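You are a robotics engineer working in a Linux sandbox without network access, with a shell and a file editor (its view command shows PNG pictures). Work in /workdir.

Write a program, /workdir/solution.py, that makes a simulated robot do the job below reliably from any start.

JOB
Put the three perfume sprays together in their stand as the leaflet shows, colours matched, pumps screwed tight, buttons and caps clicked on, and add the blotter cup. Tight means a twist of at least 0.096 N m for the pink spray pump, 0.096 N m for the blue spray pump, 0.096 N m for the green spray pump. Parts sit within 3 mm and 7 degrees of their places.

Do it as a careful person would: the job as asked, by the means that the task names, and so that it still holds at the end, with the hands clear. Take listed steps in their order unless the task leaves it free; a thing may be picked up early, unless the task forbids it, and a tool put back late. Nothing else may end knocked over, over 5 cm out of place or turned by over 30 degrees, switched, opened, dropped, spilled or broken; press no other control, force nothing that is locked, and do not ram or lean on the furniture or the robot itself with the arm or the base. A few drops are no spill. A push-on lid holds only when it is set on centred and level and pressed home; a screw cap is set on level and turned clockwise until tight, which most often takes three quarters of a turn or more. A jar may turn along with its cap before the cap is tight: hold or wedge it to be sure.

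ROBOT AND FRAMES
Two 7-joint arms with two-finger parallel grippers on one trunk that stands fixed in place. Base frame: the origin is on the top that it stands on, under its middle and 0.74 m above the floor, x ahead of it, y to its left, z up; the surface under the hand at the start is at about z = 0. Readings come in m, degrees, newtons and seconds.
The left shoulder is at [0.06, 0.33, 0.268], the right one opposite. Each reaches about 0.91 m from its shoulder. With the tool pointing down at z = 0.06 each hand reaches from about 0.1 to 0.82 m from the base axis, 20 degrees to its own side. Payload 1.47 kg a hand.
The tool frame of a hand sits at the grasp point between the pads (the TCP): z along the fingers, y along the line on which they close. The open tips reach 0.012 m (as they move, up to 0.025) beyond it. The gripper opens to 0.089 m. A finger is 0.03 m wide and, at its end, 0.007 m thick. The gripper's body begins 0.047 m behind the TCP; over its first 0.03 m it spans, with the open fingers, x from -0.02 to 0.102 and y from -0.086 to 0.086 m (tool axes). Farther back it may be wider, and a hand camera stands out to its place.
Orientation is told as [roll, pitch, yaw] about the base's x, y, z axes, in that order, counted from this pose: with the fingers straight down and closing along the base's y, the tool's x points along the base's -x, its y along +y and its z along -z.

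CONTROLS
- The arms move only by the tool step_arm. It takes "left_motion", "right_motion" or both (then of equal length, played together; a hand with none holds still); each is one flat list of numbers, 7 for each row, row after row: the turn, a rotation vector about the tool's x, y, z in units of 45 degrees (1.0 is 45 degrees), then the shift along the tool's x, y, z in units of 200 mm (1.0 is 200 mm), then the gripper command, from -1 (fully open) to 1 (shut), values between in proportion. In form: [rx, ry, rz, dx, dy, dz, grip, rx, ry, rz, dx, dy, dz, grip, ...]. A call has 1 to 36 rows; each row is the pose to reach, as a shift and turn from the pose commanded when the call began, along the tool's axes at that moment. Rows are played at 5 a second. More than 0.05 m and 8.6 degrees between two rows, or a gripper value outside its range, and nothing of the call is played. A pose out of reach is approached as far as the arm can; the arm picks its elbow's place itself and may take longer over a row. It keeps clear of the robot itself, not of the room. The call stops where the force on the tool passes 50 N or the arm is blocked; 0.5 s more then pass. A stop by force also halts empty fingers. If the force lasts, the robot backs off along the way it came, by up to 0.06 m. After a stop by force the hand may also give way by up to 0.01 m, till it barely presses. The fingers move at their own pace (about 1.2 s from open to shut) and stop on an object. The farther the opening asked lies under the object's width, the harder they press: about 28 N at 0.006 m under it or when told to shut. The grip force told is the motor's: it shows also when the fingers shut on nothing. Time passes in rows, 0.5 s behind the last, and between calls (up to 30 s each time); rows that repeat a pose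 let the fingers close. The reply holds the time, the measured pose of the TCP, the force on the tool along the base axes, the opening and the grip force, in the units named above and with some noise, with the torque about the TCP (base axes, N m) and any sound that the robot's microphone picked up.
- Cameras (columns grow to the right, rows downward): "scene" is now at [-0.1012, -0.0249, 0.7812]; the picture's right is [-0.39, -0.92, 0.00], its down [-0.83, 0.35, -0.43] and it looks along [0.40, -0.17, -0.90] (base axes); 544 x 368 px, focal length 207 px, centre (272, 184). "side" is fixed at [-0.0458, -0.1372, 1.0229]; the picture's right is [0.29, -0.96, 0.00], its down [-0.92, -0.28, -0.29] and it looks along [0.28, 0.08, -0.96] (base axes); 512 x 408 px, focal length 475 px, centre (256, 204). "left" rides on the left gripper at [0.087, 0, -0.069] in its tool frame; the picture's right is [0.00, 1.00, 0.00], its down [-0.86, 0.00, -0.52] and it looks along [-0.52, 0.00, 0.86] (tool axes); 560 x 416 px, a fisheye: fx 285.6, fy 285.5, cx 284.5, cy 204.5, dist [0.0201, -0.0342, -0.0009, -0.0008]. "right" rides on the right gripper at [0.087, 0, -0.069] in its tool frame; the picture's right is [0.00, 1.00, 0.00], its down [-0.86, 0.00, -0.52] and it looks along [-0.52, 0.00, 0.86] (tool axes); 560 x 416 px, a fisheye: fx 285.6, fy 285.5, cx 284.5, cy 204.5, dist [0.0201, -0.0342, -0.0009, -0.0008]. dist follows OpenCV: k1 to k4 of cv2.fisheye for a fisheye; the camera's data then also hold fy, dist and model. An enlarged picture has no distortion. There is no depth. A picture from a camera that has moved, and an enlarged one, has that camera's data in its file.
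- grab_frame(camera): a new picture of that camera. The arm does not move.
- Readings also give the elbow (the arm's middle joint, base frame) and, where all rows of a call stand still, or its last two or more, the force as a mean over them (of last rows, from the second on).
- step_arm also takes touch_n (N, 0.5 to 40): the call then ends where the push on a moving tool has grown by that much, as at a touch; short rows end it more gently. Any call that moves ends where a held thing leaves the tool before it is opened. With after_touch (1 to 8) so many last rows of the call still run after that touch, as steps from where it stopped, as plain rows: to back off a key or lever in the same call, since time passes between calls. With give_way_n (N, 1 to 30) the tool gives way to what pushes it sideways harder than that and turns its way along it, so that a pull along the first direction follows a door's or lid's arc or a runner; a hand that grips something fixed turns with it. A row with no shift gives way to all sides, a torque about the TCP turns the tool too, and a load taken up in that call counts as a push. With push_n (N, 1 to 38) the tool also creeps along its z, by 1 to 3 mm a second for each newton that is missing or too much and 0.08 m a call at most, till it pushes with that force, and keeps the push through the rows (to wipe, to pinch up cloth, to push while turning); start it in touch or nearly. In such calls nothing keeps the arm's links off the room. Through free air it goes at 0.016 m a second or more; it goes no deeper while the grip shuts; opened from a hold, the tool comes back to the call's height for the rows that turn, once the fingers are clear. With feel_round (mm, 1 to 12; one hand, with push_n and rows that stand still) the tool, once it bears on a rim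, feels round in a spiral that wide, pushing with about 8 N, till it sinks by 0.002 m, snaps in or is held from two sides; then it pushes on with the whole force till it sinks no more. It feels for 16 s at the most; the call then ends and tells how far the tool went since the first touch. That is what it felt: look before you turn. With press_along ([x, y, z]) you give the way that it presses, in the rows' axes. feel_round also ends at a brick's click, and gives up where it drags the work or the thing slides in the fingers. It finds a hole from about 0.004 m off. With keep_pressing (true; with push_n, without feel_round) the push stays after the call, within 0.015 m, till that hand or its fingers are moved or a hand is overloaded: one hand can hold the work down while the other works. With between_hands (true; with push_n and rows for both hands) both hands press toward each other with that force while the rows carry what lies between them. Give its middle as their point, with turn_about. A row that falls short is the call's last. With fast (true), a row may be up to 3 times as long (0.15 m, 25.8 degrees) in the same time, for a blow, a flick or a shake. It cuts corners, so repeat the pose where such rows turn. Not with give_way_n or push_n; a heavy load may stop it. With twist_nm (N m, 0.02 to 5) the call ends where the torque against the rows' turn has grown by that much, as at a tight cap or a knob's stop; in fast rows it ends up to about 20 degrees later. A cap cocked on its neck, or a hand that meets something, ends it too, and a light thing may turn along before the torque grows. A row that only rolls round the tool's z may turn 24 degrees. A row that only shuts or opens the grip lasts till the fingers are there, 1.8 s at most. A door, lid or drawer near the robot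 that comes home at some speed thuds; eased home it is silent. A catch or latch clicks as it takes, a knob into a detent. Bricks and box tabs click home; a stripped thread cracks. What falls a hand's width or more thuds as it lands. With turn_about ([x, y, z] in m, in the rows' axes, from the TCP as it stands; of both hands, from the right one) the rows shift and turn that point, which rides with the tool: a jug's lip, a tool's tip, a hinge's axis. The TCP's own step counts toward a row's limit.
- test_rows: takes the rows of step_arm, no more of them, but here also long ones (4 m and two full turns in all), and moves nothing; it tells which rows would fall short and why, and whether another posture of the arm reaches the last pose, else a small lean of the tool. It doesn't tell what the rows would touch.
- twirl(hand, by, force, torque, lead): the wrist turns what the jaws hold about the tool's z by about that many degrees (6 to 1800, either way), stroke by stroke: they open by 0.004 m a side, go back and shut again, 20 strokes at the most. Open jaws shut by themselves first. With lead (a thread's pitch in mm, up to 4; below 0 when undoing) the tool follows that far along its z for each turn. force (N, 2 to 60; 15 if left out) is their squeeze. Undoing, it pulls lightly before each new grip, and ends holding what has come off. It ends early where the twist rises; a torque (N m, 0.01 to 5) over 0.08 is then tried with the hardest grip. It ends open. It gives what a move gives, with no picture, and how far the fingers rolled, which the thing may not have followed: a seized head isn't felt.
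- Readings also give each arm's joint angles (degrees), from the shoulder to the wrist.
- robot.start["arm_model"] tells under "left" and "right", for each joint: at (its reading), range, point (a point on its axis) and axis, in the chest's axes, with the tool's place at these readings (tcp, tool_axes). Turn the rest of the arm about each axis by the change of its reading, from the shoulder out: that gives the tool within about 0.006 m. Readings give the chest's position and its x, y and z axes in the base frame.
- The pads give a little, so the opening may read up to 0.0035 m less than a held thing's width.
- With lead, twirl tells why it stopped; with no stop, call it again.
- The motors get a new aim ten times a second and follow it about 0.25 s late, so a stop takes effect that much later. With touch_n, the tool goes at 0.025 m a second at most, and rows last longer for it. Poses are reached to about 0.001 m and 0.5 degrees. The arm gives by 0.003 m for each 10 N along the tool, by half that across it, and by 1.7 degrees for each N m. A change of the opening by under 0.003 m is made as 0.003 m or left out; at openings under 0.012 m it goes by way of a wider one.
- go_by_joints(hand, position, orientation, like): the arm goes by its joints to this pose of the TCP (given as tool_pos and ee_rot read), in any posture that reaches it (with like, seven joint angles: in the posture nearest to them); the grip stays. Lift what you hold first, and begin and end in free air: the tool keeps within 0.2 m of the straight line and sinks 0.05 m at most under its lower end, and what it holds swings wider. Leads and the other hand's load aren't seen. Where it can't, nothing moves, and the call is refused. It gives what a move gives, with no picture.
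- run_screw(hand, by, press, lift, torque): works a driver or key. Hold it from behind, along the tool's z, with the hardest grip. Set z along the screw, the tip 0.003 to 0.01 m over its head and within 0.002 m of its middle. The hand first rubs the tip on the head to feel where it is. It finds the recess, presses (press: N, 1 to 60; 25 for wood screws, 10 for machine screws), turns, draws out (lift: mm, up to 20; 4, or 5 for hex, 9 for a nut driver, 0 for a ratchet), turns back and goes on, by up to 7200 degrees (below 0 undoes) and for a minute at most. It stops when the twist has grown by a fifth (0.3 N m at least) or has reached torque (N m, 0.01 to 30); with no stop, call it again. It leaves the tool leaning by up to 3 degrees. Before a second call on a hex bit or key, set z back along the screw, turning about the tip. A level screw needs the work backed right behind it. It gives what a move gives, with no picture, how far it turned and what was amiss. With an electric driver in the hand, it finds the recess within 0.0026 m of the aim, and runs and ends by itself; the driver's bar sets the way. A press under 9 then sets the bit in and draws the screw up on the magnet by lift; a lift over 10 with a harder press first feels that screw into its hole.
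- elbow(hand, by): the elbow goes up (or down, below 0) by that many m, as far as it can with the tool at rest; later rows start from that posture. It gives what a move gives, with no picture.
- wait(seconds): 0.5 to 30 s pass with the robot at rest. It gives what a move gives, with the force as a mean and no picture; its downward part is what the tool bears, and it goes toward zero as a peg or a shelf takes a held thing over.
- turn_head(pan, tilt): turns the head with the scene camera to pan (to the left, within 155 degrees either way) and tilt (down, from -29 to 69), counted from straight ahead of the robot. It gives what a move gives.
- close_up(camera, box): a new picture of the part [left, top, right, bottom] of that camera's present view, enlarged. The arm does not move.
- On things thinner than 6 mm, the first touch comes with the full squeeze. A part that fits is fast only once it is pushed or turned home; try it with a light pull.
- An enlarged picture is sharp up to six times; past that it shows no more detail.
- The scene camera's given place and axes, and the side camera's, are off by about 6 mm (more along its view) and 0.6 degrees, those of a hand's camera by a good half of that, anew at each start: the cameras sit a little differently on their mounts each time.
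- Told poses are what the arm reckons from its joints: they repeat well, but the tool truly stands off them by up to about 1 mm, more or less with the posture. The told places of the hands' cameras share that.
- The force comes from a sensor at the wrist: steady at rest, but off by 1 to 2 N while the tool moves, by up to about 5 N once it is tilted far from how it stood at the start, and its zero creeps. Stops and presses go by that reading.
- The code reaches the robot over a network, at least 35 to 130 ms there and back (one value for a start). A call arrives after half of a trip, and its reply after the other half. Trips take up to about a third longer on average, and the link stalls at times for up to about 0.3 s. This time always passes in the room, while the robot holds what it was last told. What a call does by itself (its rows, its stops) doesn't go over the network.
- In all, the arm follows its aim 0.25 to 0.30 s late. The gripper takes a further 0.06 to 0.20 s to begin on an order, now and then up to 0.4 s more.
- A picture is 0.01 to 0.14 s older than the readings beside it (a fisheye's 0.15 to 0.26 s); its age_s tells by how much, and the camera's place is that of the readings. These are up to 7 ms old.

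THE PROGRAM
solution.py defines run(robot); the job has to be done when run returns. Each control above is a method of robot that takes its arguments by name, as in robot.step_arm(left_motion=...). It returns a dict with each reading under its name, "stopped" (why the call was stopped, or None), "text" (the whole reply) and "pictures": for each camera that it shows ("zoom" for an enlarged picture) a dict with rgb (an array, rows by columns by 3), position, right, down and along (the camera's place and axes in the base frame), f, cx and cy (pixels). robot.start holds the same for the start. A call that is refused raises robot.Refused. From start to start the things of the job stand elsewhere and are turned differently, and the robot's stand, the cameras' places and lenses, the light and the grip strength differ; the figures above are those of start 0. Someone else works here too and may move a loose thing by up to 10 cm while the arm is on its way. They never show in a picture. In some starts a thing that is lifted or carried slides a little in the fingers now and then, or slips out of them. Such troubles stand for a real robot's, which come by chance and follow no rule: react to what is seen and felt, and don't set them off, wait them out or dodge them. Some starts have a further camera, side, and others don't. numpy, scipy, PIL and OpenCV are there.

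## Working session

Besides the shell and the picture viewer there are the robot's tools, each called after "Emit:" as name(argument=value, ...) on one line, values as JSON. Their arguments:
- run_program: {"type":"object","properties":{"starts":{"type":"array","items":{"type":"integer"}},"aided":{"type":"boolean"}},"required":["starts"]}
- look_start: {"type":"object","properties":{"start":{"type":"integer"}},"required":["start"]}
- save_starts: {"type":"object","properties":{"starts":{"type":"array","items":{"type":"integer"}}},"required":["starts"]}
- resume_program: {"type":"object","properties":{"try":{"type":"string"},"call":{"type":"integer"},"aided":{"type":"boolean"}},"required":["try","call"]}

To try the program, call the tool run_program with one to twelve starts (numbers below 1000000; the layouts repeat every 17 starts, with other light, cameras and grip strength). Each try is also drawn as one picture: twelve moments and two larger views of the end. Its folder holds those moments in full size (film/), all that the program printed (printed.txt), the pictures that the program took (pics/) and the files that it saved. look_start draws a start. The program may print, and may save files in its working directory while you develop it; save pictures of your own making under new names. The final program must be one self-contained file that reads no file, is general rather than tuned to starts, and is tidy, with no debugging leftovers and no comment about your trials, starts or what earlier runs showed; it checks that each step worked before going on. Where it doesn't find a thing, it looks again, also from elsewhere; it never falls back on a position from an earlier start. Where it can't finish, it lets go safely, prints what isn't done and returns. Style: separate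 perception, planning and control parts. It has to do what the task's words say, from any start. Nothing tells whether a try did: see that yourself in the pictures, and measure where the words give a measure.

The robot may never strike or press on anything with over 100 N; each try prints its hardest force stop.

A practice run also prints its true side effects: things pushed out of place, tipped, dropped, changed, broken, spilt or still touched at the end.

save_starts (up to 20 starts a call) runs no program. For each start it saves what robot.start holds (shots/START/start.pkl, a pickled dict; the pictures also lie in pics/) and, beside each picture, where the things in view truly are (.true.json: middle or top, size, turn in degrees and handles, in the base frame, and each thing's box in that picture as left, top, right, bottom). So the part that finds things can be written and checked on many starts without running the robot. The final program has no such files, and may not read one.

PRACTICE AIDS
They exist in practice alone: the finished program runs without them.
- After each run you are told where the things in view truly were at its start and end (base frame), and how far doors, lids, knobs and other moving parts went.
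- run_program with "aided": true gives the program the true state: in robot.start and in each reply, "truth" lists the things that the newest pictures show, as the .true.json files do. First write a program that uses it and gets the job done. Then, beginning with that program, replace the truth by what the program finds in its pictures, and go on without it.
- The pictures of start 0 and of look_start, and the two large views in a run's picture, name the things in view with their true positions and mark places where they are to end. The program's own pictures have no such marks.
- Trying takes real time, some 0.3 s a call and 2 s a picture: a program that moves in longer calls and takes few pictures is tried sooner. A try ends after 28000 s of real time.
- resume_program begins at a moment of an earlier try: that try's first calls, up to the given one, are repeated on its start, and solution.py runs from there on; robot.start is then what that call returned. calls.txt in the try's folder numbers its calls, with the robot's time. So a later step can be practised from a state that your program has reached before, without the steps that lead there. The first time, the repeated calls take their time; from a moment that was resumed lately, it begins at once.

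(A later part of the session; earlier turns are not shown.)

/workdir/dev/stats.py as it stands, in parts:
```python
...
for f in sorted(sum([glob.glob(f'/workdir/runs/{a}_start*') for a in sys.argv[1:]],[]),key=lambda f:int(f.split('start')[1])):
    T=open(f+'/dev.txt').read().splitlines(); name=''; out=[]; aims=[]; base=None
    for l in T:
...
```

```bash
cd /workdir && cat src/70_arm.py src/75_crew.py
```

```text
# ----------------------------------------------------------------------------
# Control: one arm with its gripper and camera
# ----------------------------------------------------------------------------

class Trouble(Exception):
    """A step did not go as planned. The message tells what was seen."""


class Blocked(Trouble):
    """An arm did not get to where it was sent."""


class Link:
    """Calls the robot, and keeps its latest readings and what it heard."""

    def __init__(self, robot):
        self.robot = robot
        self.readings = robot.start
        self.sounds = []

    def call(self, control, **arguments):
        try:
            reply = getattr(self.robot, control)(**arguments)
        except self.robot.Refused as refusal:
            raise Blocked(f"{control} was refused: {refusal}") from refusal
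        if "left_tool_pos" in reply:
            self.readings = reply
        self.sounds += [line for line in reply["text"].splitlines() if line.startswith("heard")]
        return reply

    def clicked(self):
        return any("snap" in sound or "click" in sound for sound in self.sounds)


class Arm:
    ROWS_PER_CALL = 20
    GIVE = 0.0005      # metres by which the arm yields to each newton
    OUTWARD = 0.42     # a push downward also drives the hand away from the shoulder, by this share

    def __init__(self, link, hand):
        self.link, self.hand = link, hand
        self.chain = Chain(link.robot.start, hand)
        self.lens = link.robot.start["pictures"][hand]
        self.aim = self.pose
        self.asked_opening = self.opening
        self.told_mounts = [inverse(self.pose) @ camera_pose(self.lens)]
        self.mount = self.told_mounts[0]
        self.table_tone = None

    def read(self, name):
        return np.array(self.link.readings[f"{self.hand}_{name}"], float)

    @property
    def pose(self):
        axes = Rotation.from_euler("xyz", self.read("ee_rot"), degrees=True).as_matrix()
        return frame(axes @ FINGERS_DOWN, self.read("tool_pos"))

    @property
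    def joints(self):
        return np.radians(self.read("joint angles"))

    @property
    def opening(self):
        return float(self.read("grip_width"))

    @property
    def force(self):
        return self.read("mean force" if f"{self.hand}_mean force" in self.link.readings else "ft_force")

    def rows(self, poses):
        steps = inverse(self.aim) @ np.array(poses)
        turns = Rotation.from_matrix(steps[:, :3, :3]).as_rotvec(degrees=True)
        for before, after in zip(turns, turns[1:]):
            if np.linalg.norm(after - before) > 180:
                after -= 360 * unit(after)
        rows = np.column_stack([turns / 45, steps[:, :3, 3] / 0.2,
                                np.full(len(poses), np.clip(1 - 2 * self.asked_opening / FULL_OPENING, -1, 1))])
        return {f"{self.hand}_motion": rows.ravel().tolist()}

    def play(self, poses, **guards):
        """Send the poses as rows. Returns why the robot stopped short, or None."""
        for first in range(0, len(poses), self.ROWS_PER_CALL):
            batch = poses[first:first + self.ROWS_PER_CALL]
            stopped = self.link.call("step_arm", **self.rows(batch), **guards)["stopped"]
            self.aim = self.pose if stopped else batch[-1]
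            if stopped:
                return stopped
        return None

    def move(self, *poses, stride=0.04):
        """Go through free air, and come to rest at the last pose."""
        stopped = self.play(subdivide([self.aim, *poses], stride, 8) + [poses[-1]] * 2)
        distance, angle = gap_between(self.pose, poses[-1])
        missed = distance > 0.004 or angle > 2.5
        self.aim = self.pose if missed else blend(self.aim, self.pose, 0.5)
        if stopped or missed:
            raise Blocked(f"the {self.hand} arm fell short of a pose ({stopped or 'no stop was told'})")

    def settle(self, pose):
        """Go to a pose close by, and correct till it is met closely."""
        for _ in range(3):
            self.move(pose, stride=0.01)
            distance, angle = gap_between(self.pose, pose)
            if distance < 0.0006 and angle < 0.6:
                return

    def feel(self, pose, newtons, stride=0.005):
        """Go slowly toward the pose. Returns whether something was touched on the way."""
        stopped = self.play(subdivide([self.aim, pose], stride, 4) + [pose] * 2, touch_n=newtons)
        if stopped and "force on the tool changed" not in stopped:
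            raise Blocked(f"the {self.hand} arm was stopped: {stopped}")
        return bool(stopped)

    def push(self, newtons, floor, until=lambda: False):
        """Push straight down with up to this force, the TCP going no lower than floor, then ease off."""
        start = self.pose[:3, 3]
        inward = unit((self.chain.shoulder - start) * (1, 1, 0))
        self.play([self.aim] * 2)
        zero, force, correction, hardest = self.force, np.zeros(3), np.zeros(3), 0.0
        for _ in range(40):
            sink = np.clip((newtons - force[2]) * self.GIVE * 1.2, 0.001, 0.0025)
            step = correction - sink * Z + inward * sink * self.OUTWARD * (force[2] > 1 or newtons > 15)
            stopped = self.play([shifted(self.aim, step)] * 3)
            force = self.force - zero
            hardest = max(hardest, force[2])
            if stopped or hardest >= newtons or self.pose[2, 3] <= floor or until():
                break
            drift = (self.pose[:3, 3] - start) * (0.7 if newtons > 15 else 0)
            correction = (0.7 * self.GIVE * force - drift) * (1, 1, 0)
        reached = self.pose
        self.play([blend(self.aim, reached, share) for share in (0.35, 0.7, 1, 1, 1)])
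        return hardest

    def grip(self, opening):
        self.asked_opening = opening
        self.play([self.aim] * 2)
        return self.opening

    def reaches(self, route, *last):
        """The robot's own word on whether it can follow the route and go on to the last poses."""
        poses = [route[k] for k in np.unique(np.linspace(0, len(route) - 1, 32).round().astype(int))] + list(last)
        return "every row is in reach" in self.link.call("test_rows", **self.rows(poses))["text"]

    def take_posture(self, pose, joints):
        angles = Rotation.from_matrix(pose[:3, :3] @ FINGERS_DOWN).as_euler("xyz", degrees=True)
        stopped = self.link.call("go_by_joints", hand=self.hand, position=pose[:3, 3].tolist(),
                                 orientation=angles.tolist(), like=np.degrees(joints).tolist())["stopped"]
        self.aim = self.pose
        if stopped:
            raise Blocked(f"the {self.hand} arm was stopped: {stopped}")

    def twirl(self, degrees, torque):
        """Screw in what lies between the fingers. Returns whether the torque was reached."""
        reply = self.link.call("twirl", hand=self.hand, by=degrees, force=20, torque=torque, lead=THREAD_PITCH * 1000)
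        self.aim, self.asked_opening = self.pose, self.opening
        return "rose to the torque" in (reply["stopped"] or "")

    def look(self, point=None, radius=None):
        """A close-up of a ball round the point, or with no point the widest square picture."""
        middle, half = np.array([self.lens["cx"], self.lens["cy"]]), np.inf
        size = np.array(self.lens["rgb"].shape[1::-1])
        if point is not None:
            local = transform(inverse(self.pose @ self.mount), point)
            middle = middle + self.lens["f"] * np.radians(angle_between(local, Z)) * unit(local[:2])
            half = self.lens["f"] * radius / np.linalg.norm(local)
        half = np.clip(half, 45, size.min() / 2)
        middle = np.clip(middle, half, size - half)
        box = np.concatenate([middle - half, middle + half]).round().astype(int).tolist()
        picture = self.link.call("close_up", camera=self.hand, box=box)["pictures"]["zoom"]
        self.told_mounts.append(inverse(self.pose) @ camera_pose(picture))
        told = np.median(self.told_mounts, axis=0)
        tool = camera_pose(picture) @ inverse(frame(nearest_axes(told[:3, :3]), told[:3, 3]))
        return View(picture, self.hand, tool, self.mount, self.opening, self.table_tone)

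    def calibrate(self):
        """Find the camera's true place from its view of the fingers. Returns whether that worked."""
        self.table_tone = self.table_tone or self.look().table
        views = []
        for opening in (0.085, 0.05, 0.02):
            self.grip(opening)
            views.append(self.look(transform(self.pose, 0.01 * Z), 0.016 + opening / 2))
        mount, agreement = fit_mount(views, self.told_mounts[-1])
        self.grip(0.0)
        if agreement > 0.4:
            self.mount = mount
        return agreement > 0.4


# ----------------------------------------------------------------------------
# Control: moving about and looking for things
# ----------------------------------------------------------------------------

class Crew:
    """Both arms and what they know of the table. One arm works while the other waits aside."""

    def __init__(self, robot):
        self.link = Link(robot)
        self.arms = {hand: Arm(self.link, hand) for hand in HANDS}
        self.world = World([arm.chain.shoulder for arm in self.arms.values()])
        self.held = {}

    def route(self, arm, goal):
        held = self.held.get(arm.hand)
        openings = (arm.opening, arm.opening if held else arm.asked_opening)
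        return plan_route(self.world, arm.chain, arm.joints, arm.aim, goal, openings, held)

    def first_out_of_reach(self, arm, holds):
        """The first of the holds that the robot says it can't get to, taking them one after the other; or None."""
        poses, joints = [arm.aim], arm.joints
        for hold in holds:
            above = shifted(hold.tool, hold.loaded[-1] + 0.04 * Z)
            route, joints = plan_route(self.world, arm.chain, joints, poses[-1], above, (hold.opening,))
            poses += route
            if not arm.reaches(poses, shifted(hold.tool, hold.empty[-1]), hold.tool):
                return hold
        return None

    def travel(self, arm, goal):
        """Take the hand to the goal over everything that stands between."""
        poses, posture = self.route(arm, goal)
        if not arm.reaches(poses):
            high = [shifted(pose, (max(CRUISE, pose[2, 3]) - pose[2, 3]) * Z) for pose in (arm.aim, goal)]
            arm.move(high[0])
            arm.take_posture(high[1], arm.chain.solve(high[1:], [posture])[0][0])
            poses = [goal]
        arm.move(*poses)

    def park(self, arm):
        aside = station_pose(arm.chain, *PARKING)
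        if gap_between(arm.pose, aside)[0] > 0.02:
            self.travel(arm, aside)

    def make_way_for(self, arm):
        for other in self.arms.values():
            if other is not arm:
                self.park(other)

    def prepare(self):
        """Raise both hands, and find out how their cameras sit."""
        for arm in self.arms.values():
            arm.move(shifted(arm.pose, (CRUISE - arm.pose[2, 3]) * Z))
        for arm in self.arms.values():
            self.make_way_for(arm)
            for station in STATIONS[:3]:
                self.travel(arm, station_pose(arm.chain, *station))
                if arm.calibrate():
                    break

    def sweep(self, stops):
        """A wide view from each (arm, pose)."""
        views = []
        for arm, pose in stops:
            self.make_way_for(arm)
            self.travel(arm, pose)
            if arm.opening > 0.005:
                arm.grip(0.0)
            views.append(arm.look())
        return views

    def zoom(self, stops, views, targets):
        """Go back to the stops that showed each (points, count) best. Returns each target's close-ups."""
        chosen = [best_views(views, points, self.world.others(), count) for points, count in targets]
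        close_ups = [[] for _ in targets]
        for (arm, pose), view in reversed(list(zip(stops, views))):
            wanted = [k for k, best in enumerate(chosen) if view in best]
            if wanted:
                self.make_way_for(arm)
                self.travel(arm, pose)
            for k in wanted:
                close_ups[k].append(arm.look(targets[k][0].mean(axis=0), 0.075))
        return close_ups

    def survey(self, wanted, stops, area):
        """Look for the wanted parts, and for stand and holder while they are not known. Returns the views."""
        world, views = self.world, self.sweep(stops)
        slabs = [] if world.pockets else [find_slab(kind, views, world.fixtures) for kind in ("stand", "holder")]
        slabs = [world.put(slab) for slab in slabs if slab]
        spots = find_spots(sorted({part.solids[0].paint for part in wanted}), views, area, world.others())
        ball = lattice(0.012, 0.012, 3) + 0.02 * Z
        targets = [(place + ball, 4) for _, place in spots]
        targets += [(transform(slab.pose, [(x * along, y * 0.039, 0.014) for along in (0.03, 0.06, 0.09)]), 3)
                    for slab in slabs for x in (-1, 1) for y in (-1, 1)]
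        close_ups = self.zoom(stops, views, targets)
        for k, slab in enumerate(slabs):
            near = sum(close_ups[len(spots) + 4 * k:][:4], [])
            slab = world.put(slab.at(fit_slab(slab, near, world.others(), 0.003).pose))
            reading = slab.kind == "stand" and read_strips(slab, near, world.others(slab.name))
            if reading:
                world.put(reading[0])
                world.pockets = reading[1]
        sightings = [sighting for (paint, place), near in zip(spots, close_ups) if len(near) > 1
                     for sighting in sight_parts([part for part in wanted if part.solids[0].paint == paint],
                                                 place, near, world.others())]
        for part in choose_parts(sightings, world.others()):
            world.put(part)
        return views + sum(close_ups, [])

    def map_table(self, views):
        """Make the views agree with each other, then measure all things again and map the rest."""
        world = self.world
        for arm in self.arms.values():
            own = [view for view in views if view.hand == arm.hand]
            arm.mount = refine_mount(own, arm.mount, list(world.things.values()), world.others())
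            for view in own:
                view.set_mount(arm.mount)
        for thing in list(world.things.values()):
            slab = thing.kind in ("stand", "holder")
            points = transform(thing.pose, thing.vertices[::4])
            near = [view for view in views if view.shows(points).any()] if slab else best_views(
                views, points, world.others(thing.name), 6)
            fit = fit_slab(thing, near, world.others(), 0.003) if slab else fit_part(thing, near, world.others(), 0.003, 5)
            world.put(thing.at(fit.pose))
        world.clutter = Clutter.carve(views, world.others())

    def stations(self, turned=0, near=None):
        """Every station of both arms, or those near a place. turned (degrees) gives other ones."""
        stops = [(arm, station_pose(arm.chain, azimuth + turned * (azimuth < 60), radius))
                 for arm in reversed(self.arms.values()) for azimuth, radius in STATIONS]
        if near is None:
            return stops
        nearest = np.argsort([np.linalg.norm(pose[:3, 3] - near) for _, pose in stops])
        return [stops[k] for k in sorted(nearest[:6])]
```

```bash
cd /workdir && cat src/80_skills.py src/90_job.py dev/spy.py
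```

```text
# ----------------------------------------------------------------------------
# Control: picking, placing and fastening
# ----------------------------------------------------------------------------

class Mislaid(Trouble):
    """A thing is not where it was thought to be."""

    def __init__(self, thing, message):
        super().__init__(message)
        self.thing = thing


class Missing(Trouble):
    """A thing was not found, wherever the cameras looked."""


class Handler:
    TOUCH = 4.0          # newtons at which a careful move ends
    HARDEST_PRESS = 42.0
    TIGHT = 0.18         # newton metres, with a margin over what is asked
    # Where to try next when a part meets the rim of its seat: (toward the camera, across), in millimetres.
    SECOND_TRIES = ((0, 0), (0.8, 0), (-0.8, 0), (0, 0.7), (0, -0.7), (1.5, 0), (-1.5, 0),
                    (0.8, 0.7), (-0.8, -0.7), (0.8, -0.7), (-0.8, 0.7))

    def __init__(self, crew):
        self.crew, self.world = crew, crew.world
        self.trail = []          # poses by which the hand can get out of where it is, the last one first
        self.heading_for = None  # the hold that the hand is on its way to

    def watch(self, arm, point, radius):
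        view = arm.look(point, radius)
        if arm.hand in self.crew.held:
            held = self.crew.held[arm.hand]
            view.blockers.append(held.at(view.tool @ held.pose))
        return view

    def measure(self, arm, thing, views):
        """Add a view of the thing to the views, and place the thing anew from them all."""
        others = self.world.others(thing.name)
        view = self.watch(arm, thing.centre, thing.radius + 0.015)
        fit = fit_slab if thing.kind == "stand" else functools.partial(fit_part, spin=6)
        latest = fit(thing, [view], others, 0.005)
        if latest.samples > 15 and latest.agreement < 0.4:
            raise Mislaid(thing, f"the {thing.name} is not seen where it was")
        views.append(view)
        return self.world.put(thing.at(fit(thing.at(latest.pose), views, others, 0.002).pose))

    def creep(self, arm, pose):
        """Go on into a tight place, where nothing should be touched."""
        self.trail.append(arm.aim)
        if arm.feel(pose, self.TOUCH):
            raise Blocked(f"the {arm.hand} hand touched something on its way in")
        if gap_between(arm.pose, pose)[0] > 0.003:
            raise Blocked(f"the {arm.hand} arm fell short of a pose")

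    def back_out(self, arm, way):
        start = arm.aim
        self.trail = [shifted(start, way[-1])]
        arm.move(*[shifted(start, offset) for offset in way], stride=0.012)
        self.trail = []

    def retreat(self, arm):
        """After trouble: back the way the hand came, and a little higher."""
        trail, self.trail = self.trail[::-1] or [arm.aim], []
        arm.move(*trail, shifted(trail[-1], np.clip(CRUISE - trail[-1][2, 3], 0, 0.04) * Z), stride=0.012)

    def approach(self, arm, landmark, hold, short_by=0.0):
        """Bring the fingers to the hold, following the landmark as it is seen on the way. Returns it as last seen."""
        self.crew.make_way_for(arm)
        self.heading_for, arm.asked_opening = hold, hold.opening
        self.crew.travel(arm, shifted(hold.tool, hold.empty[-1]))
        seen, views, outward = landmark, [], unit(hold.empty[0])
        for offset in [*hold.empty[-2::-1], 0.02 * outward, short_by * outward]:
            seen = self.measure(arm, seen, views)
            distance, angle = gap_between(seen.pose, landmark.pose)
            if distance > 0.004 or angle > 8:
                raise Trouble(f"the {landmark.name} is {distance * 1000:.0f} mm and {angle:.0f} degrees off where it was")
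            self.creep(arm, shifted(seen.pose @ inverse(landmark.pose) @ hold.tool, offset))
        return self.measure(arm, seen, views)

    def pick(self, arm, part, transfer):
        hold, width = transfer.pick, transfer.grip.width
        seen = self.approach(arm, part, hold)
        found = arm.grip(0.0)
        if not width - 0.004 < found < width + 0.002:
            arm.grip(hold.opening)
            raise Mislaid(part, f"the fingers shut to {found * 1000:.1f} mm on the {part.name}")
        self.crew.held[arm.hand] = clamped(seen, arm.pose, inverse(hold.tool) @ part.pose)
        self.world.forget(part.name)
        self.check_hold(arm)
        self.back_out(arm, hold.loaded)
        self.check_hold(arm)

    def check_hold(self, arm):
        held = self.crew.held[arm.hand]
        view = arm.look(transform(arm.pose, held.centre), held.radius + 0.012)
        return fit_thing(held.at(view.tool @ held.pose), [view], self.world.others(), (0.002, 0, 0.002), (0, 6, 0),
                         0.005, view.tool[:3, :3])

    def place(self, arm, goal, hold, meant, support=None):
        """Take the held part down to the goal and let go. meant is its planned pose in the hand."""
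        self.heading_for = hold
        hover, target = shifted(hold.tool, hold.loaded[-1]), hold.tool @ meant
        self.crew.travel(arm, shifted(hover, 0.04 * Z))
        if support:
            views = []
            seen = self.measure(arm, support, views)
            arm.move(hover)
            change = self.measure(arm, seen, views).pose @ inverse(support.pose)
            target, goal = change @ target, goal.at(change @ goal.pose)
        self.check_hold(arm)
        self.lower(arm, target @ inverse(self.crew.held[arm.hand].pose), hold.loaded[-1][2] - 0.005)
        arm.grip(hold.opening)
        del self.crew.held[arm.hand]
        self.world.put(goal)
        self.back_out(arm, hold.empty)

    def lower(self, arm, tool, lift):
        """Go down to the tool pose from that high, trying close by where the part meets a rim."""
        forward = unit(np.cross(tool[:3, 1], -Z))
        self.trail = [shifted(tool, (lift + 0.02) * Z)]
        for along, across in self.SECOND_TRIES:
            aim = shifted(tool, (along * forward + across * tool[:3, 1]) / 1000)
            arm.settle(shifted(aim, lift * Z))
            if arm.feel(shifted(aim, -0.001 * Z), 3.0, 0.003) and arm.pose[2, 3] > tool[2, 3] + 0.001:
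                arm.push(10.0, tool[2, 3] + 0.0005)
            if arm.pose[2, 3] < tool[2, 3] + 0.002:
                return
            arm.move(shifted(arm.aim, (tool[2, 3] + lift - arm.aim[2, 3]) * Z), stride=0.006)
        raise Blocked(f"the {self.crew.held[arm.hand].name} does not go down into its place")

    def inspect(self, arm, part):
        """Look whether the part sits on its seat, and how high. Returns it as seen."""
        seen = sight_on_seat(self.world, part, self.watch(arm, part.centre, part.radius + 0.02))
        if not seen:
            raise Mislaid(part, f"the {part.name} is not seen on its seat")
        return self.world.put(seen)

    def hover_over(self, arm, part, hold):
        """Inspect the part from the start of the way in. Returns it as seen, and the hold that suits its height."""
        self.heading_for, arm.asked_opening = hold, hold.opening
        self.crew.travel(arm, shifted(hold.tool, hold.empty[-1]))
        seen = self.inspect(arm, part)
        return seen, hold._replace(tool=shifted(hold.tool, seen.pose[:3, 3] - part.pose[:3, 3]))

    def screw(self, arm, part, hold):
        """Screw the pump on. Returns whether the twist rose to tight."""
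        self.approach(arm, part, hold)
        tight = arm.twirl(1500, self.TIGHT)
        arm.grip(hold.opening)
        self.back_out(arm, hold.empty)
        return tight

    def press(self, arm, part, hold):
        """Press the part on with shut fingertips. Returns whether it clicked, or bore the full force when home."""
        home = hold.tool[2, 3] + SEATS[part.kind].home - seat_offset(self.world, part)[2]
        self.approach(arm, part, hold, 0.005)
        self.crew.link.sounds.clear()
        arm.feel(shifted(arm.aim, (home - 0.002 - arm.aim[2, 3]) * Z), self.TOUCH, 0.002)
        force = arm.push(self.HARDEST_PRESS, home - 0.003, self.crew.link.clicked)
        fast = (self.crew.link.clicked() or force >= self.HARDEST_PRESS) and arm.pose[2, 3] < home + 0.003
        self.back_out(arm, hold.empty)
        return fast


# ----------------------------------------------------------------------------
# The job
# ----------------------------------------------------------------------------

class Job:
    TRIES = 14

    def __init__(self, robot):
        self.crew = Crew(robot)
        self.world = self.crew.world
        self.planner = Planner(self.world, {hand: arm.chain for hand, arm in self.crew.arms.items()})
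        self.handler = Handler(self.crew)
        self.carrying = None     # the transfer under way, and the part's planned pose in the hand
        self.done = set()

    @property
    def arm(self):
        return self.crew.arms[self.planner.busy_hand]

    def take_stock(self):
        self.crew.prepare()
        views = []
        for turned in (0, 12, -12):
            missing = [part for part in kit_parts() if part.name not in self.world]
            if missing or not self.world.pockets:
                views += self.crew.survey(missing, self.crew.stations(turned), WORK_AREA)
        self.crew.map_table(views)

    def vetted(self, make_plan, holds_of):
        """A plan that the robot says it can follow, if need be the best one that it has doubts about."""
        vetoes = self.planner.vetoes
        for _ in range(8):
            plan = make_plan()
            if not plan:
                raise Trouble("no safe way to do the next step was found")
            self.planner.busy_hand = plan.hand
            self.crew.make_way_for(self.arm)
            doubtful = self.crew.first_out_of_reach(self.arm, holds_of(plan))
            if not doubtful or any(np.allclose(doubtful.tool, veto) for veto in vetoes[plan.hand]):
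                break
            vetoes[plan.hand].append(doubtful.tool)
        return plan

    def visit(self, part):
        return self.vetted(lambda: self.planner.visit(part), lambda visit: [visit.hold]).hold

    def carry(self, part):
        transfer = self.vetted(lambda: self.planner.transfer(part), lambda plan: [plan.pick, plan.place])
        to_seat, meant = is_on_seat(self.world, transfer.goal), inverse(transfer.pick.tool) @ part.pose
        self.carrying = transfer.grip, meant
        self.handler.pick(self.arm, part, transfer)
        self.handler.place(self.arm, transfer.goal, transfer.place, meant, self.world[support_of(part)] if to_seat else None)
        if to_seat:
            self.handler.inspect(self.arm, self.world[part.name])
        else:
            self.planner.set_downs[part.name] += 1

    def fasten(self, part):
        hold, home = self.visit(part), SEATS[part.kind].home
        part, hold = self.handler.hover_over(self.arm, part, hold)
        felt = (self.handler.screw if part.kind == "pump" else self.handler.press)(self.arm, part, hold)
        height = seat_offset(self.world, self.handler.inspect(self.arm, part))[2]
        if not felt or height > home + 0.0032:
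            raise Trouble(f"the {part.name} is not fast yet")
        self.world.put(part.at(seat_pose(self.world, part, home)))

    def find_again(self, model):
        """Look for a part on its seat if it was there last, then round where it was, then everywhere."""
        last = self.world.last_seen.get(model.name)
        for _ in range(2 if last and is_on_seat(self.world, last) else 0):
            hold = self.visit(last)
            with contextlib.suppress(Mislaid):
                return self.handler.hover_over(self.arm, last, hold)[0]
            self.planner.vetoes[self.arm.hand].append(hold.tool)
        searches = [(self.crew.stations(near=last.centre), (last.centre - 0.2, last.centre + 0.2))] if last else []
        for stops, area in searches + [(self.crew.stations(turned), WORK_AREA) for turned in (12, -12)]:
            self.crew.survey([model], stops, area)
            if model.name in self.world:
                return self.world[model.name]
        raise Missing(f"the {model.name} is nowhere to be seen")

    def find_stand_again(self):
        """Measure the stand afresh, and move along what sits in it."""
        world = self.world
        old, pockets = world["stand"], world.pockets
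        seated = [world[part.name] for part in kit_parts() if part.name in world and support_of(part) in world
                  and is_on_seat(world, world[part.name])]
        for thing in seated + [old]:
            world.forget(thing.name)
        world.pockets = {}
        for stops in (self.crew.stations(near=old.centre), self.crew.stations(12)):
            if not world.pockets:
                self.crew.survey([], stops, WORK_AREA)
        if not world.pockets:
            world.pockets = pockets
            world.put(old)
        for part in seated:
            world.put(part.at(world["stand"].pose @ inverse(old.pose) @ part.pose))

    def put_down(self):
        """Set what the hand holds down in an open place, or note where it was lost."""
        arm, (grip, meant) = self.arm, self.carrying
        held = self.crew.held[arm.hand]
        if arm.opening > grip.width - 0.004:
            plan = self.planner.put_down(arm.hand, held.at(arm.pose @ held.pose), grip)
            if not plan:
                raise Trouble(f"no place to set the {held.name} down was found")
            return self.handler.place(arm, *plan, meant)
        del self.crew.held[arm.hand]
        self.world.last_seen[held.name] = held.at(arm.pose @ held.pose)

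    def recover(self, trouble):
        print(f"Trouble: {trouble}.")
        if isinstance(trouble, Blocked) and self.handler.heading_for:
            self.planner.vetoes[self.arm.hand].append(self.handler.heading_for.tool)
        self.handler.heading_for = None
        self.handler.retreat(self.arm)
        if self.crew.held:
            self.put_down()
        if isinstance(trouble, Mislaid):
            if trouble.thing.kind == "stand" or trouble.thing.name in self.done:
                self.find_stand_again()
            else:
                self.world.forget(trouble.thing.name)

    def advance(self, model):
        """Take the next step with one part. Returns whether the part is fitted."""
        part = self.world[model.name] if model.name in self.world else self.find_again(model)
        if not is_on_seat(self.world, part):
            self.carry(part)
            return False
        if part.kind in ("pump", "button", "cap"):
            self.fasten(part)
        return True

    def fit(self, model):
        trouble = None
        for _ in range(self.TRIES):
            try:
                if trouble:
                    self.recover(trouble)
                trouble = None
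                if self.advance(model):
                    return self.done.add(model.name)
            except Missing as missing:
                return print(f"Trouble: {missing}.")
            except Trouble as latest:
                trouble = latest

    def do(self):
        self.take_stock()
        for model in kit_parts():
            self.fit(model)
            if model.name not in self.done:
                return
        for arm in self.crew.arms.values():
            self.crew.park(arm)


def run(robot):
    Job(robot).do()


# ---- dev spying (truth comparisons in aided runs) ----
_N={'marble perfume stand':'stand','pump holder':'holder','blotter cup':'cup'}
def _truth():
    for n,k,r in _L.log[::-1][:3]:
        if isinstance(r,dict) and r.get('truth'): return {_N.get(t['name'],t['name'].replace(' spray','').replace(' perfume','')):t for t in r['truth']}
    return {}
def _mm(v): return str((np.asarray(v)*1000).round(1).tolist()).replace(' ','')
def _lev(arm):
    y=unit(arm.pose[:3,1]*(1,1,0)); return np.column_stack([np.cross(y,-Z),y,Z])
def _wrap(cls,name,after=None,before=None):
    f=getattr(cls,name)
    def g(s,*a,**k):
        if before: before(s,*a,**k)
        r=f(s,*a,**k)
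        if after: after(r,s,*a,**k)
        return r
    setattr(cls,name,g)
def _desc(h): return f"c{h.cost:.1f} tilt{angle_between(h.tool[:3,2],-Z):.0f} cam{heading(h.tool[:3,0]):.0f} o{h.opening*1000:.0f} e{len(h.empty)} l{len(h.loaded)}"
def _tr(r,s,p):
    if not r: return
    g=r.grip; c=transform(inverse(g.pose),p.solids[0].centre)
    print('PLAN',p.name,r.hand,f"{r.cost:.1f} lean{g.lean} w{g.width*1000:.0f} u{c[0]*1000:.0f} v{(fingertip(g.width)-c[2])*1000:.0f} to{r.goal.pose[:3,3].round(3)} |",_desc(r.pick),'|',_desc(r.place),'t',_L.log[-1][2].get('t'))
_wrap(Planner,'transfer',_tr)
_ft=fit_thing
def fit_thing(*a,**k):
    global _F
    r=_ft(*a,**k); _F=(globals().get('_F',[])+[r])[-3:]; return r
def _me(r,s,arm,thing,views):
    t=_truth().get(thing.name)
    print('  meas',thing.name,f'a{_F[-2].agreement:.2f}/{_F[-2].samples}',t and _mm((r.centre-t['centre'])@_lev(arm)))
_wrap(Handler,'measure',_me)
def _ch(r,s,arm):
    h=s.crew.held[arm.hand]; t=_truth().get(h.name); L=_lev(arm); b=h.at(arm.pose@h.pose)
    print('  hold',f'w{arm.opening*1000:.1f}',r and (f'a{r.agreement:.2f}/{r.samples} fit-belief {_mm((h.at(r.pose).centre-b.centre)@L)} {np.degrees(Rotation.from_matrix(r.pose[:3,:3]@b.pose[:3,:3].T).as_rotvec())@L[:,1]:.1f}'),t and f"truth-belief {_mm((t['centre']-b.centre)@L)} tilt {t.get('tilt',0)} vs {angle_between(b.axis,Z):.0f}")
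_wrap(Handler,'check_hold',_ch)
def _lo(s,arm,tool,lift):
    global _T0
    _T0=tool; T=_truth(); h=s.crew.held[arm.hand]; t=T.get(h.name); sup=T.get(support_of(h))
    if t and sup and h.at(tool@h.pose).axis[2]>.9:
        c=np.array(sup['centre'])
        if sup is T.get('stand'):
            x=turn(Z,sup['yaw'])[:,0]; c=c+x*np.sign(x@s.world['stand'].pose[:3,0])*s.world.pockets.get(h.colour,CUP_POCKET)
        print('  AIM error',_mm(((t['centre']+tool[:3,3]-arm.pose[:3,3]-c)@_lev(arm))[:2]))
_wrap(Handler,'lower',None,_lo)
def _fe(r,s,pose,n,stride=None):
    if r or stride: print('  feel',r,'short by',_mm((s.pose[:3,3]-pose[:3,3])@_lev(s)),'F',(s.force@_lev(s)).round(1))
_wrap(Arm,'feel',_fe)
_wrap(Arm,'push',lambda r,s,n,fl,*a: print('  push',n,round(r,1),'over floor',_mm(s.pose[2,3]-fl),*[x[7:] for x in s.link.sounds]))
_wrap(Arm,'twirl',lambda r,s,*a: print('  twirl',r,_L.log[-1][2]['text'].splitlines()[0][:150]))
def _in(r,s,arm,p):
    t=_truth().get(p.name); print('  insp',p.name,' '.join(f'{f.agreement:.2f}' for f in _F),_mm(seat_offset(s.world,r)-Z*SEATS[p.kind].home),t and f"err {_mm(r.centre-t['centre'])}")
_wrap(Handler,'inspect',_in)
_wrap(Crew,'first_out_of_reach',lambda r,s,arm,h: r and print('  VETO',[x is r for x in h],_L.log[-1][2]['text'][:150]))
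_wrap(Planner,'visit',lambda r,s,p: r and print('VISIT',p.name,r.hand,_desc(r.hold)))
```

```bash
cd /workdir && sed -i "s|T=open(f+'/dev.txt').read().splitlines(); name=''|T=open(f+'/dev.txt').read().splitlines() if __import__('os').path.exists(f+'/dev.txt') else []\n    if not T: print('==',f,'empty'); continue\n    name=''|" dev/stats.py && python3 dev/stats.py 023
```

```text
== /workdir/runs/023_start19 empty
== /workdir/runs/023_start20 empty
== 023_start21 plans 23 lowers 23 min meas [0.0, 0.0, 0.0] [1019] real s 2712 
[274] Trouble: the right arm fell short of a pose (stopped in row 7 (right hand): the held thing left the tool
[334] aim blubot [406.3, 136.6]
[342] Trouble: the right arm fell short of a pose (stopped in row 10 (right hand): the force on the tool passe
[346] Trouble: the right arm fell short of a pose (no stop was told).
[440] Trouble: the right arm fell short of a pose (stopped in row 8 (right hand): the force on the tool passed
[445] Trouble: the right arm fell short of a pose (stopped in row 5 (right hand): the force on the tool passed
[456] Trouble: the pink pump is 4 mm and 0 degrees off where it was.
[468] SLIP pinpum w24.0 a0.73/145 fit-belief [-4.0,0.1,-1.1] -1.0 truth-belief [0.3,-0.1,-1.1] tilt 87 vs 90
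[470] SLIP pinpum w24.0 a0.73/145 fit-belief [-2.9,0.2,-1.1] -0.0 truth-belief [1.0,0.4,-1.0] tilt 87 vs 90
[476] SLIP pinpum w24.0 a0.46/130 fit-belief [-3.2,-0.9,3.5] -8.0 truth-belief [0.6,-0.7,0.9] tilt 3 vs 0
[476] aim pinpum [0.5, -1.5]
[499] Trouble: the pink pump is not fast yet.
[553] SLIP blupum w24.0 a0.92/164 fit-belief [-0.3,-0.1,-1.1] -5.4 truth-belief [-0.3,0.1,-1.1] tilt 87 vs 90
[555] SLIP blupum w24.0 a0.93/164 fit-belief [-0.4,0.1,-0.8] -5.3 truth-belief [-0.4,-0.2,-0.7] tilt 87 vs 90
[562] SLIP blupum w23.7 a0.54/165 fit-belief [3.6,-0.2,-0.3] 7.7 truth-belief [-0.2,-0.6,0.9] tilt 3 vs 0
[582] Trouble: the blue pump is not fast yet.
[672] Trouble: the green pump is not fast yet.
== 023_start22 plans 33 lowers 49 min meas [0.0, 0.0, 0.41] [1219] real s 3360 
[357] Trouble: the pink pump is not fast yet.
[419] SLIP blupum w23.6 a0.57/172 fit-belief [1.6,0.1,-0.6] 7.2 truth-belief [-2.2,-0.2,0.1] tilt 1 vs 0
[419] aim blupum [-2.3, 1.1]
[446] veto grepum
[468] aim grepum [1.4, 3.6]
[508] Trouble: the green pump is not seen on its seat.
[526] Trouble: the green pump is not seen where it was.
[546] Trouble: the green pump is not seen where it was.
[567] veto pinbut
[568] veto pinbut
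[569] veto pinbut
[570] veto pinbut
[571] veto pinbut
[572] veto pinbut
[573] veto pinbut
[574] veto pinbut
[577] Trouble: go_by_joints was refused: it found no way there; nothing moved.
[579] veto pinbut
[644] Trouble: the left arm fell short of a pose (stopped in row 11 (left hand): the held thing left the tool;
[711] SLIP blubut w12.8 a0.77/35 fit-belief [-0.3,0.1,0.1] -3.2 truth-belief [0.3,-1.2,0.5] tilt 90 vs 0
[713] SLIP blubut w12.8 a0.89/35 fit-belief [-0.2,0.4,0.0] -3.1 truth-belief [0.3,-1.1,0.3] tilt 90 vs 0
[719] SLIP blubut w12.8 a0.72/36 fit-belief [-0.2,0.3,-0.2] 1.2 truth-belief [0.6,-0.5,0.4] tilt 89 vs 0
[812] Trouble: the blue button does not go down into its place.
[816] SLIP blubut w9.5 a0.00/24 fit-belief [0.3,0.3,-0.1] 0.1 truth-belief [-2.3,-0.2,45.6] tilt 1 vs 0
[816] aim blubut [-27.0, -232.5]
[824] veto blubut
[825] veto blubut
[826] veto blubut
[827] veto blubut
[828] veto blubut
[829] veto blubut
[830] veto blubut
[831] veto blubut
[834] Trouble: go_by_joints was refused: it found no way there; nothing moved.
[836] veto blubut
[837] veto blubut
[857] aim blubut [-1.9, -0.2]
[923] aim grebut [-5.1, -0.1]
[1037] Trouble: the green button does not go down into its place.
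[1041] aim grebut [2.0, -367.9]
[1049] veto grebut
[1070] aim grebut [-1.9, -0.1]
[1180] Trouble: the green button does not go down into its place.
[1184] Trouble: the right arm fell short of a pose (no stop was told).
[1185] Trouble: the right arm fell short of a pose (no stop was told).
[1190] Trouble: the right arm fell short of a pose (no stop was told).
[1191] Trouble: the right arm fell short of a pose (no stop was told).
[1194] Trouble: the right arm fell short of a pose (no stop was told).
[1195] Trouble: the right arm fell short of a pose (no stop was told).
[1199] Trouble: the right arm fell short of a pose (no stop was told).
[1200] Trouble: the right arm fell short of a pose (no stop was told).
[1204] Trouble: the right arm fell short of a pose (no stop was told).
[1208] Trouble: the right arm fell short of a pose (stopped in row 8 (right hand): the force on the tool passe
[1212] Trouble: the right arm fell short of a pose (no stop was told).
[1218] SLIP grebut w12.8 a1.00/34 fit-belief [2.1,-0.1,5.8] 10.5 truth-belief [-0.0,0.2,3.7] tilt 2 vs 0
== /workdir/runs/023_start23 empty
== 023_start24 plans 2 lowers 155 min meas [0.97, 0.98, 0.98] [1700] real s 3053 
[270] SLIP blubot w36.0 a1.00/59 fit-belief [-0.9,0.1,-4.8] 1.1 truth-belief [0.5,-0.2,-3.6] tilt 0 vs 0
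[410] Trouble: the blue bottle does not go down into its place.
[414] SLIP blubot w36.0 a1.00/56 fit-belief [-0.5,0.0,-4.4] 0.1 truth-belief [0.3,0.2,-3.2] tilt 0 vs 0
[414] aim blubot [102.2, -363.3]
[511] Trouble: the blue bottle does not go down into its place.
[515] SLIP blubot w36.0 a1.00/56 fit-belief [-0.6,0.2,-8.7] -0.5 truth-belief [-0.0,-0.5,-8.6] tilt 0 vs 0
[515] aim blubot [-94.8, -365.8]
[610] Trouble: the blue bottle does not go down into its place.
[614] SLIP blubot w36.0 a0.22/46 fit-belief [-0.0,-0.4,-1.4] -0.7 truth-belief [0.4,-0.7,-13.6] tilt 0 vs 0
[614] aim blubot [267.6, -267.3]
[711] Trouble: the blue bottle does not go down into its place.
[715] SLIP blubot w36.0 a0.18/56 fit-belief [-0.8,-0.1,-2.0] -0.3 truth-belief [-0.3,0.2,-12.5] tilt 1 vs 0
[715] aim blubot [-266.5, -267.5]
[812] Trouble: the blue bottle does not go down into its place.
[817] SLIP blubot w36.0 a0.20/54 fit-belief [-0.9,0.4,-2.5] 0.2 truth-belief [0.2,0.2,-12.5] tilt 1 vs 0
[817] aim blubot [365.2, -95.8]
[916] Trouble: the blue bottle does not go down into its place.
[921] SLIP blubot w36.0 a0.18/56 fit-belief [-0.8,0.3,-1.4] -0.4 truth-belief [-0.6,-0.5,-12.0] tilt 1 vs 0
[921] aim blubot [-364.6, -100.5]
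[1019] Trouble: the blue bottle does not go down into its place.
[1024] SLIP blubot w36.0 a0.18/56 fit-belief [-0.3,0.4,-2.6] -0.4 truth-belief [0.1,0.3,-11.8] tilt 0 vs 0
[1024] aim blubot [364.5, 98.4]
[1117] Trouble: the blue bottle does not go down into its place.
[1123] SLIP blubot w36.0 a1.00/59 fit-belief [-0.5,0.1,-11.8] -0.2 truth-belief [-0.5,0.2,-11.2] tilt 0 vs 0
[1123] aim blubot [-366.4, 93.0]
[1210] Trouble: the blue bottle does not go down into its place.
[1216] SLIP blubot w36.0 a1.00/58 fit-belief [-0.4,0.3,-11.3] -0.3 truth-belief [0.1,-0.2,-11.1] tilt 0 vs 0
[1216] aim blubot [265.7, 267.9]
[1305] Trouble: the blue bottle does not go down into its place.
[1311] SLIP blubot w36.0 a0.97/58 fit-belief [-1.0,0.4,-10.8] -0.3 truth-belief [-0.5,0.4,-10.3] tilt 0 vs 0
[1311] aim blubot [-269.2, 265.6]
[1406] Trouble: the blue bottle does not go down into its place.
[1412] SLIP blubot w36.0 a0.91/57 fit-belief [0.6,0.3,-10.3] -2.1 truth-belief [-0.1,-0.3,-10.1] tilt 0 vs 0
[1412] aim blubot [93.9, 365.3]
[1496] Trouble: the blue bottle does not go down into its place.
[1501] SLIP blubot w36.0 a1.00/56 fit-belief [-0.1,0.1,-10.3] -0.1 truth-belief [-0.2,-0.1,-10.3] tilt 0 vs 1
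[1501] aim blubot [101.0, -363.9]
[1600] Trouble: the blue bottle does not go down into its place.
[1604] SLIP blubot w36.0 a1.00/56 fit-belief [-0.7,0.5,-9.9] -0.5 truth-belief [-0.0,0.3,-9.5] tilt 0 vs 0
[1604] aim blubot [-93.6, -365.5]
== 023_start25 plans 5 lowers 10 min meas [0.86, 0.88, 0.9] [703] real s 1764 
[382] SLIP pinpum w23.9 a0.95/162 fit-belief [-0.4,0.1,-1.3] -5.1 truth-belief [-0.6,0.5,-1.1] tilt 87 vs 90
[384] SLIP pinpum w23.9 a0.95/161 fit-belief [-0.7,-0.1,-1.3] -4.9 truth-belief [-0.7,-0.2,-1.2] tilt 87 vs 90
[391] SLIP pinpum w23.9 a0.41/162 fit-belief [-7.2,0.2,-2.0] -1.4 truth-belief [-0.2,-0.0,1.1] tilt 3 vs 0
[391] aim pinpum [1.7, -3.4]
[444] Trouble: the pink pump is not seen on its seat.
[703] Trouble: the pink pump is nowhere to be seen.
== 023_start26 plans 12 lowers 12 min meas [0.0, 0.53, 0.58] [730] real s 2574 
[441] Trouble: the blue pump is not fast yet.
[534] Trouble: the pink button is not seen where it was.
[671] Trouble: the blue button is not seen on its seat.
[718] Trouble: no safe way to do the next step was found.
[719] Trouble: no safe way to do the next step was found.
[720] Trouble: no safe way to do the next step was found.
[721] Trouble: no safe way to do the next step was found.
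[722] Trouble: no safe way to do the next step was found.
[723] Trouble: no safe way to do the next step was found.
[724] Trouble: no safe way to do the next step was found.
[725] Trouble: no safe way to do the next step was found.
[726] Trouble: no safe way to do the next step was found.
[727] Trouble: no safe way to do the next step was found.
[728] Trouble: no safe way to do the next step was found.
[729] Trouble: no safe way to do the next step was found.
```

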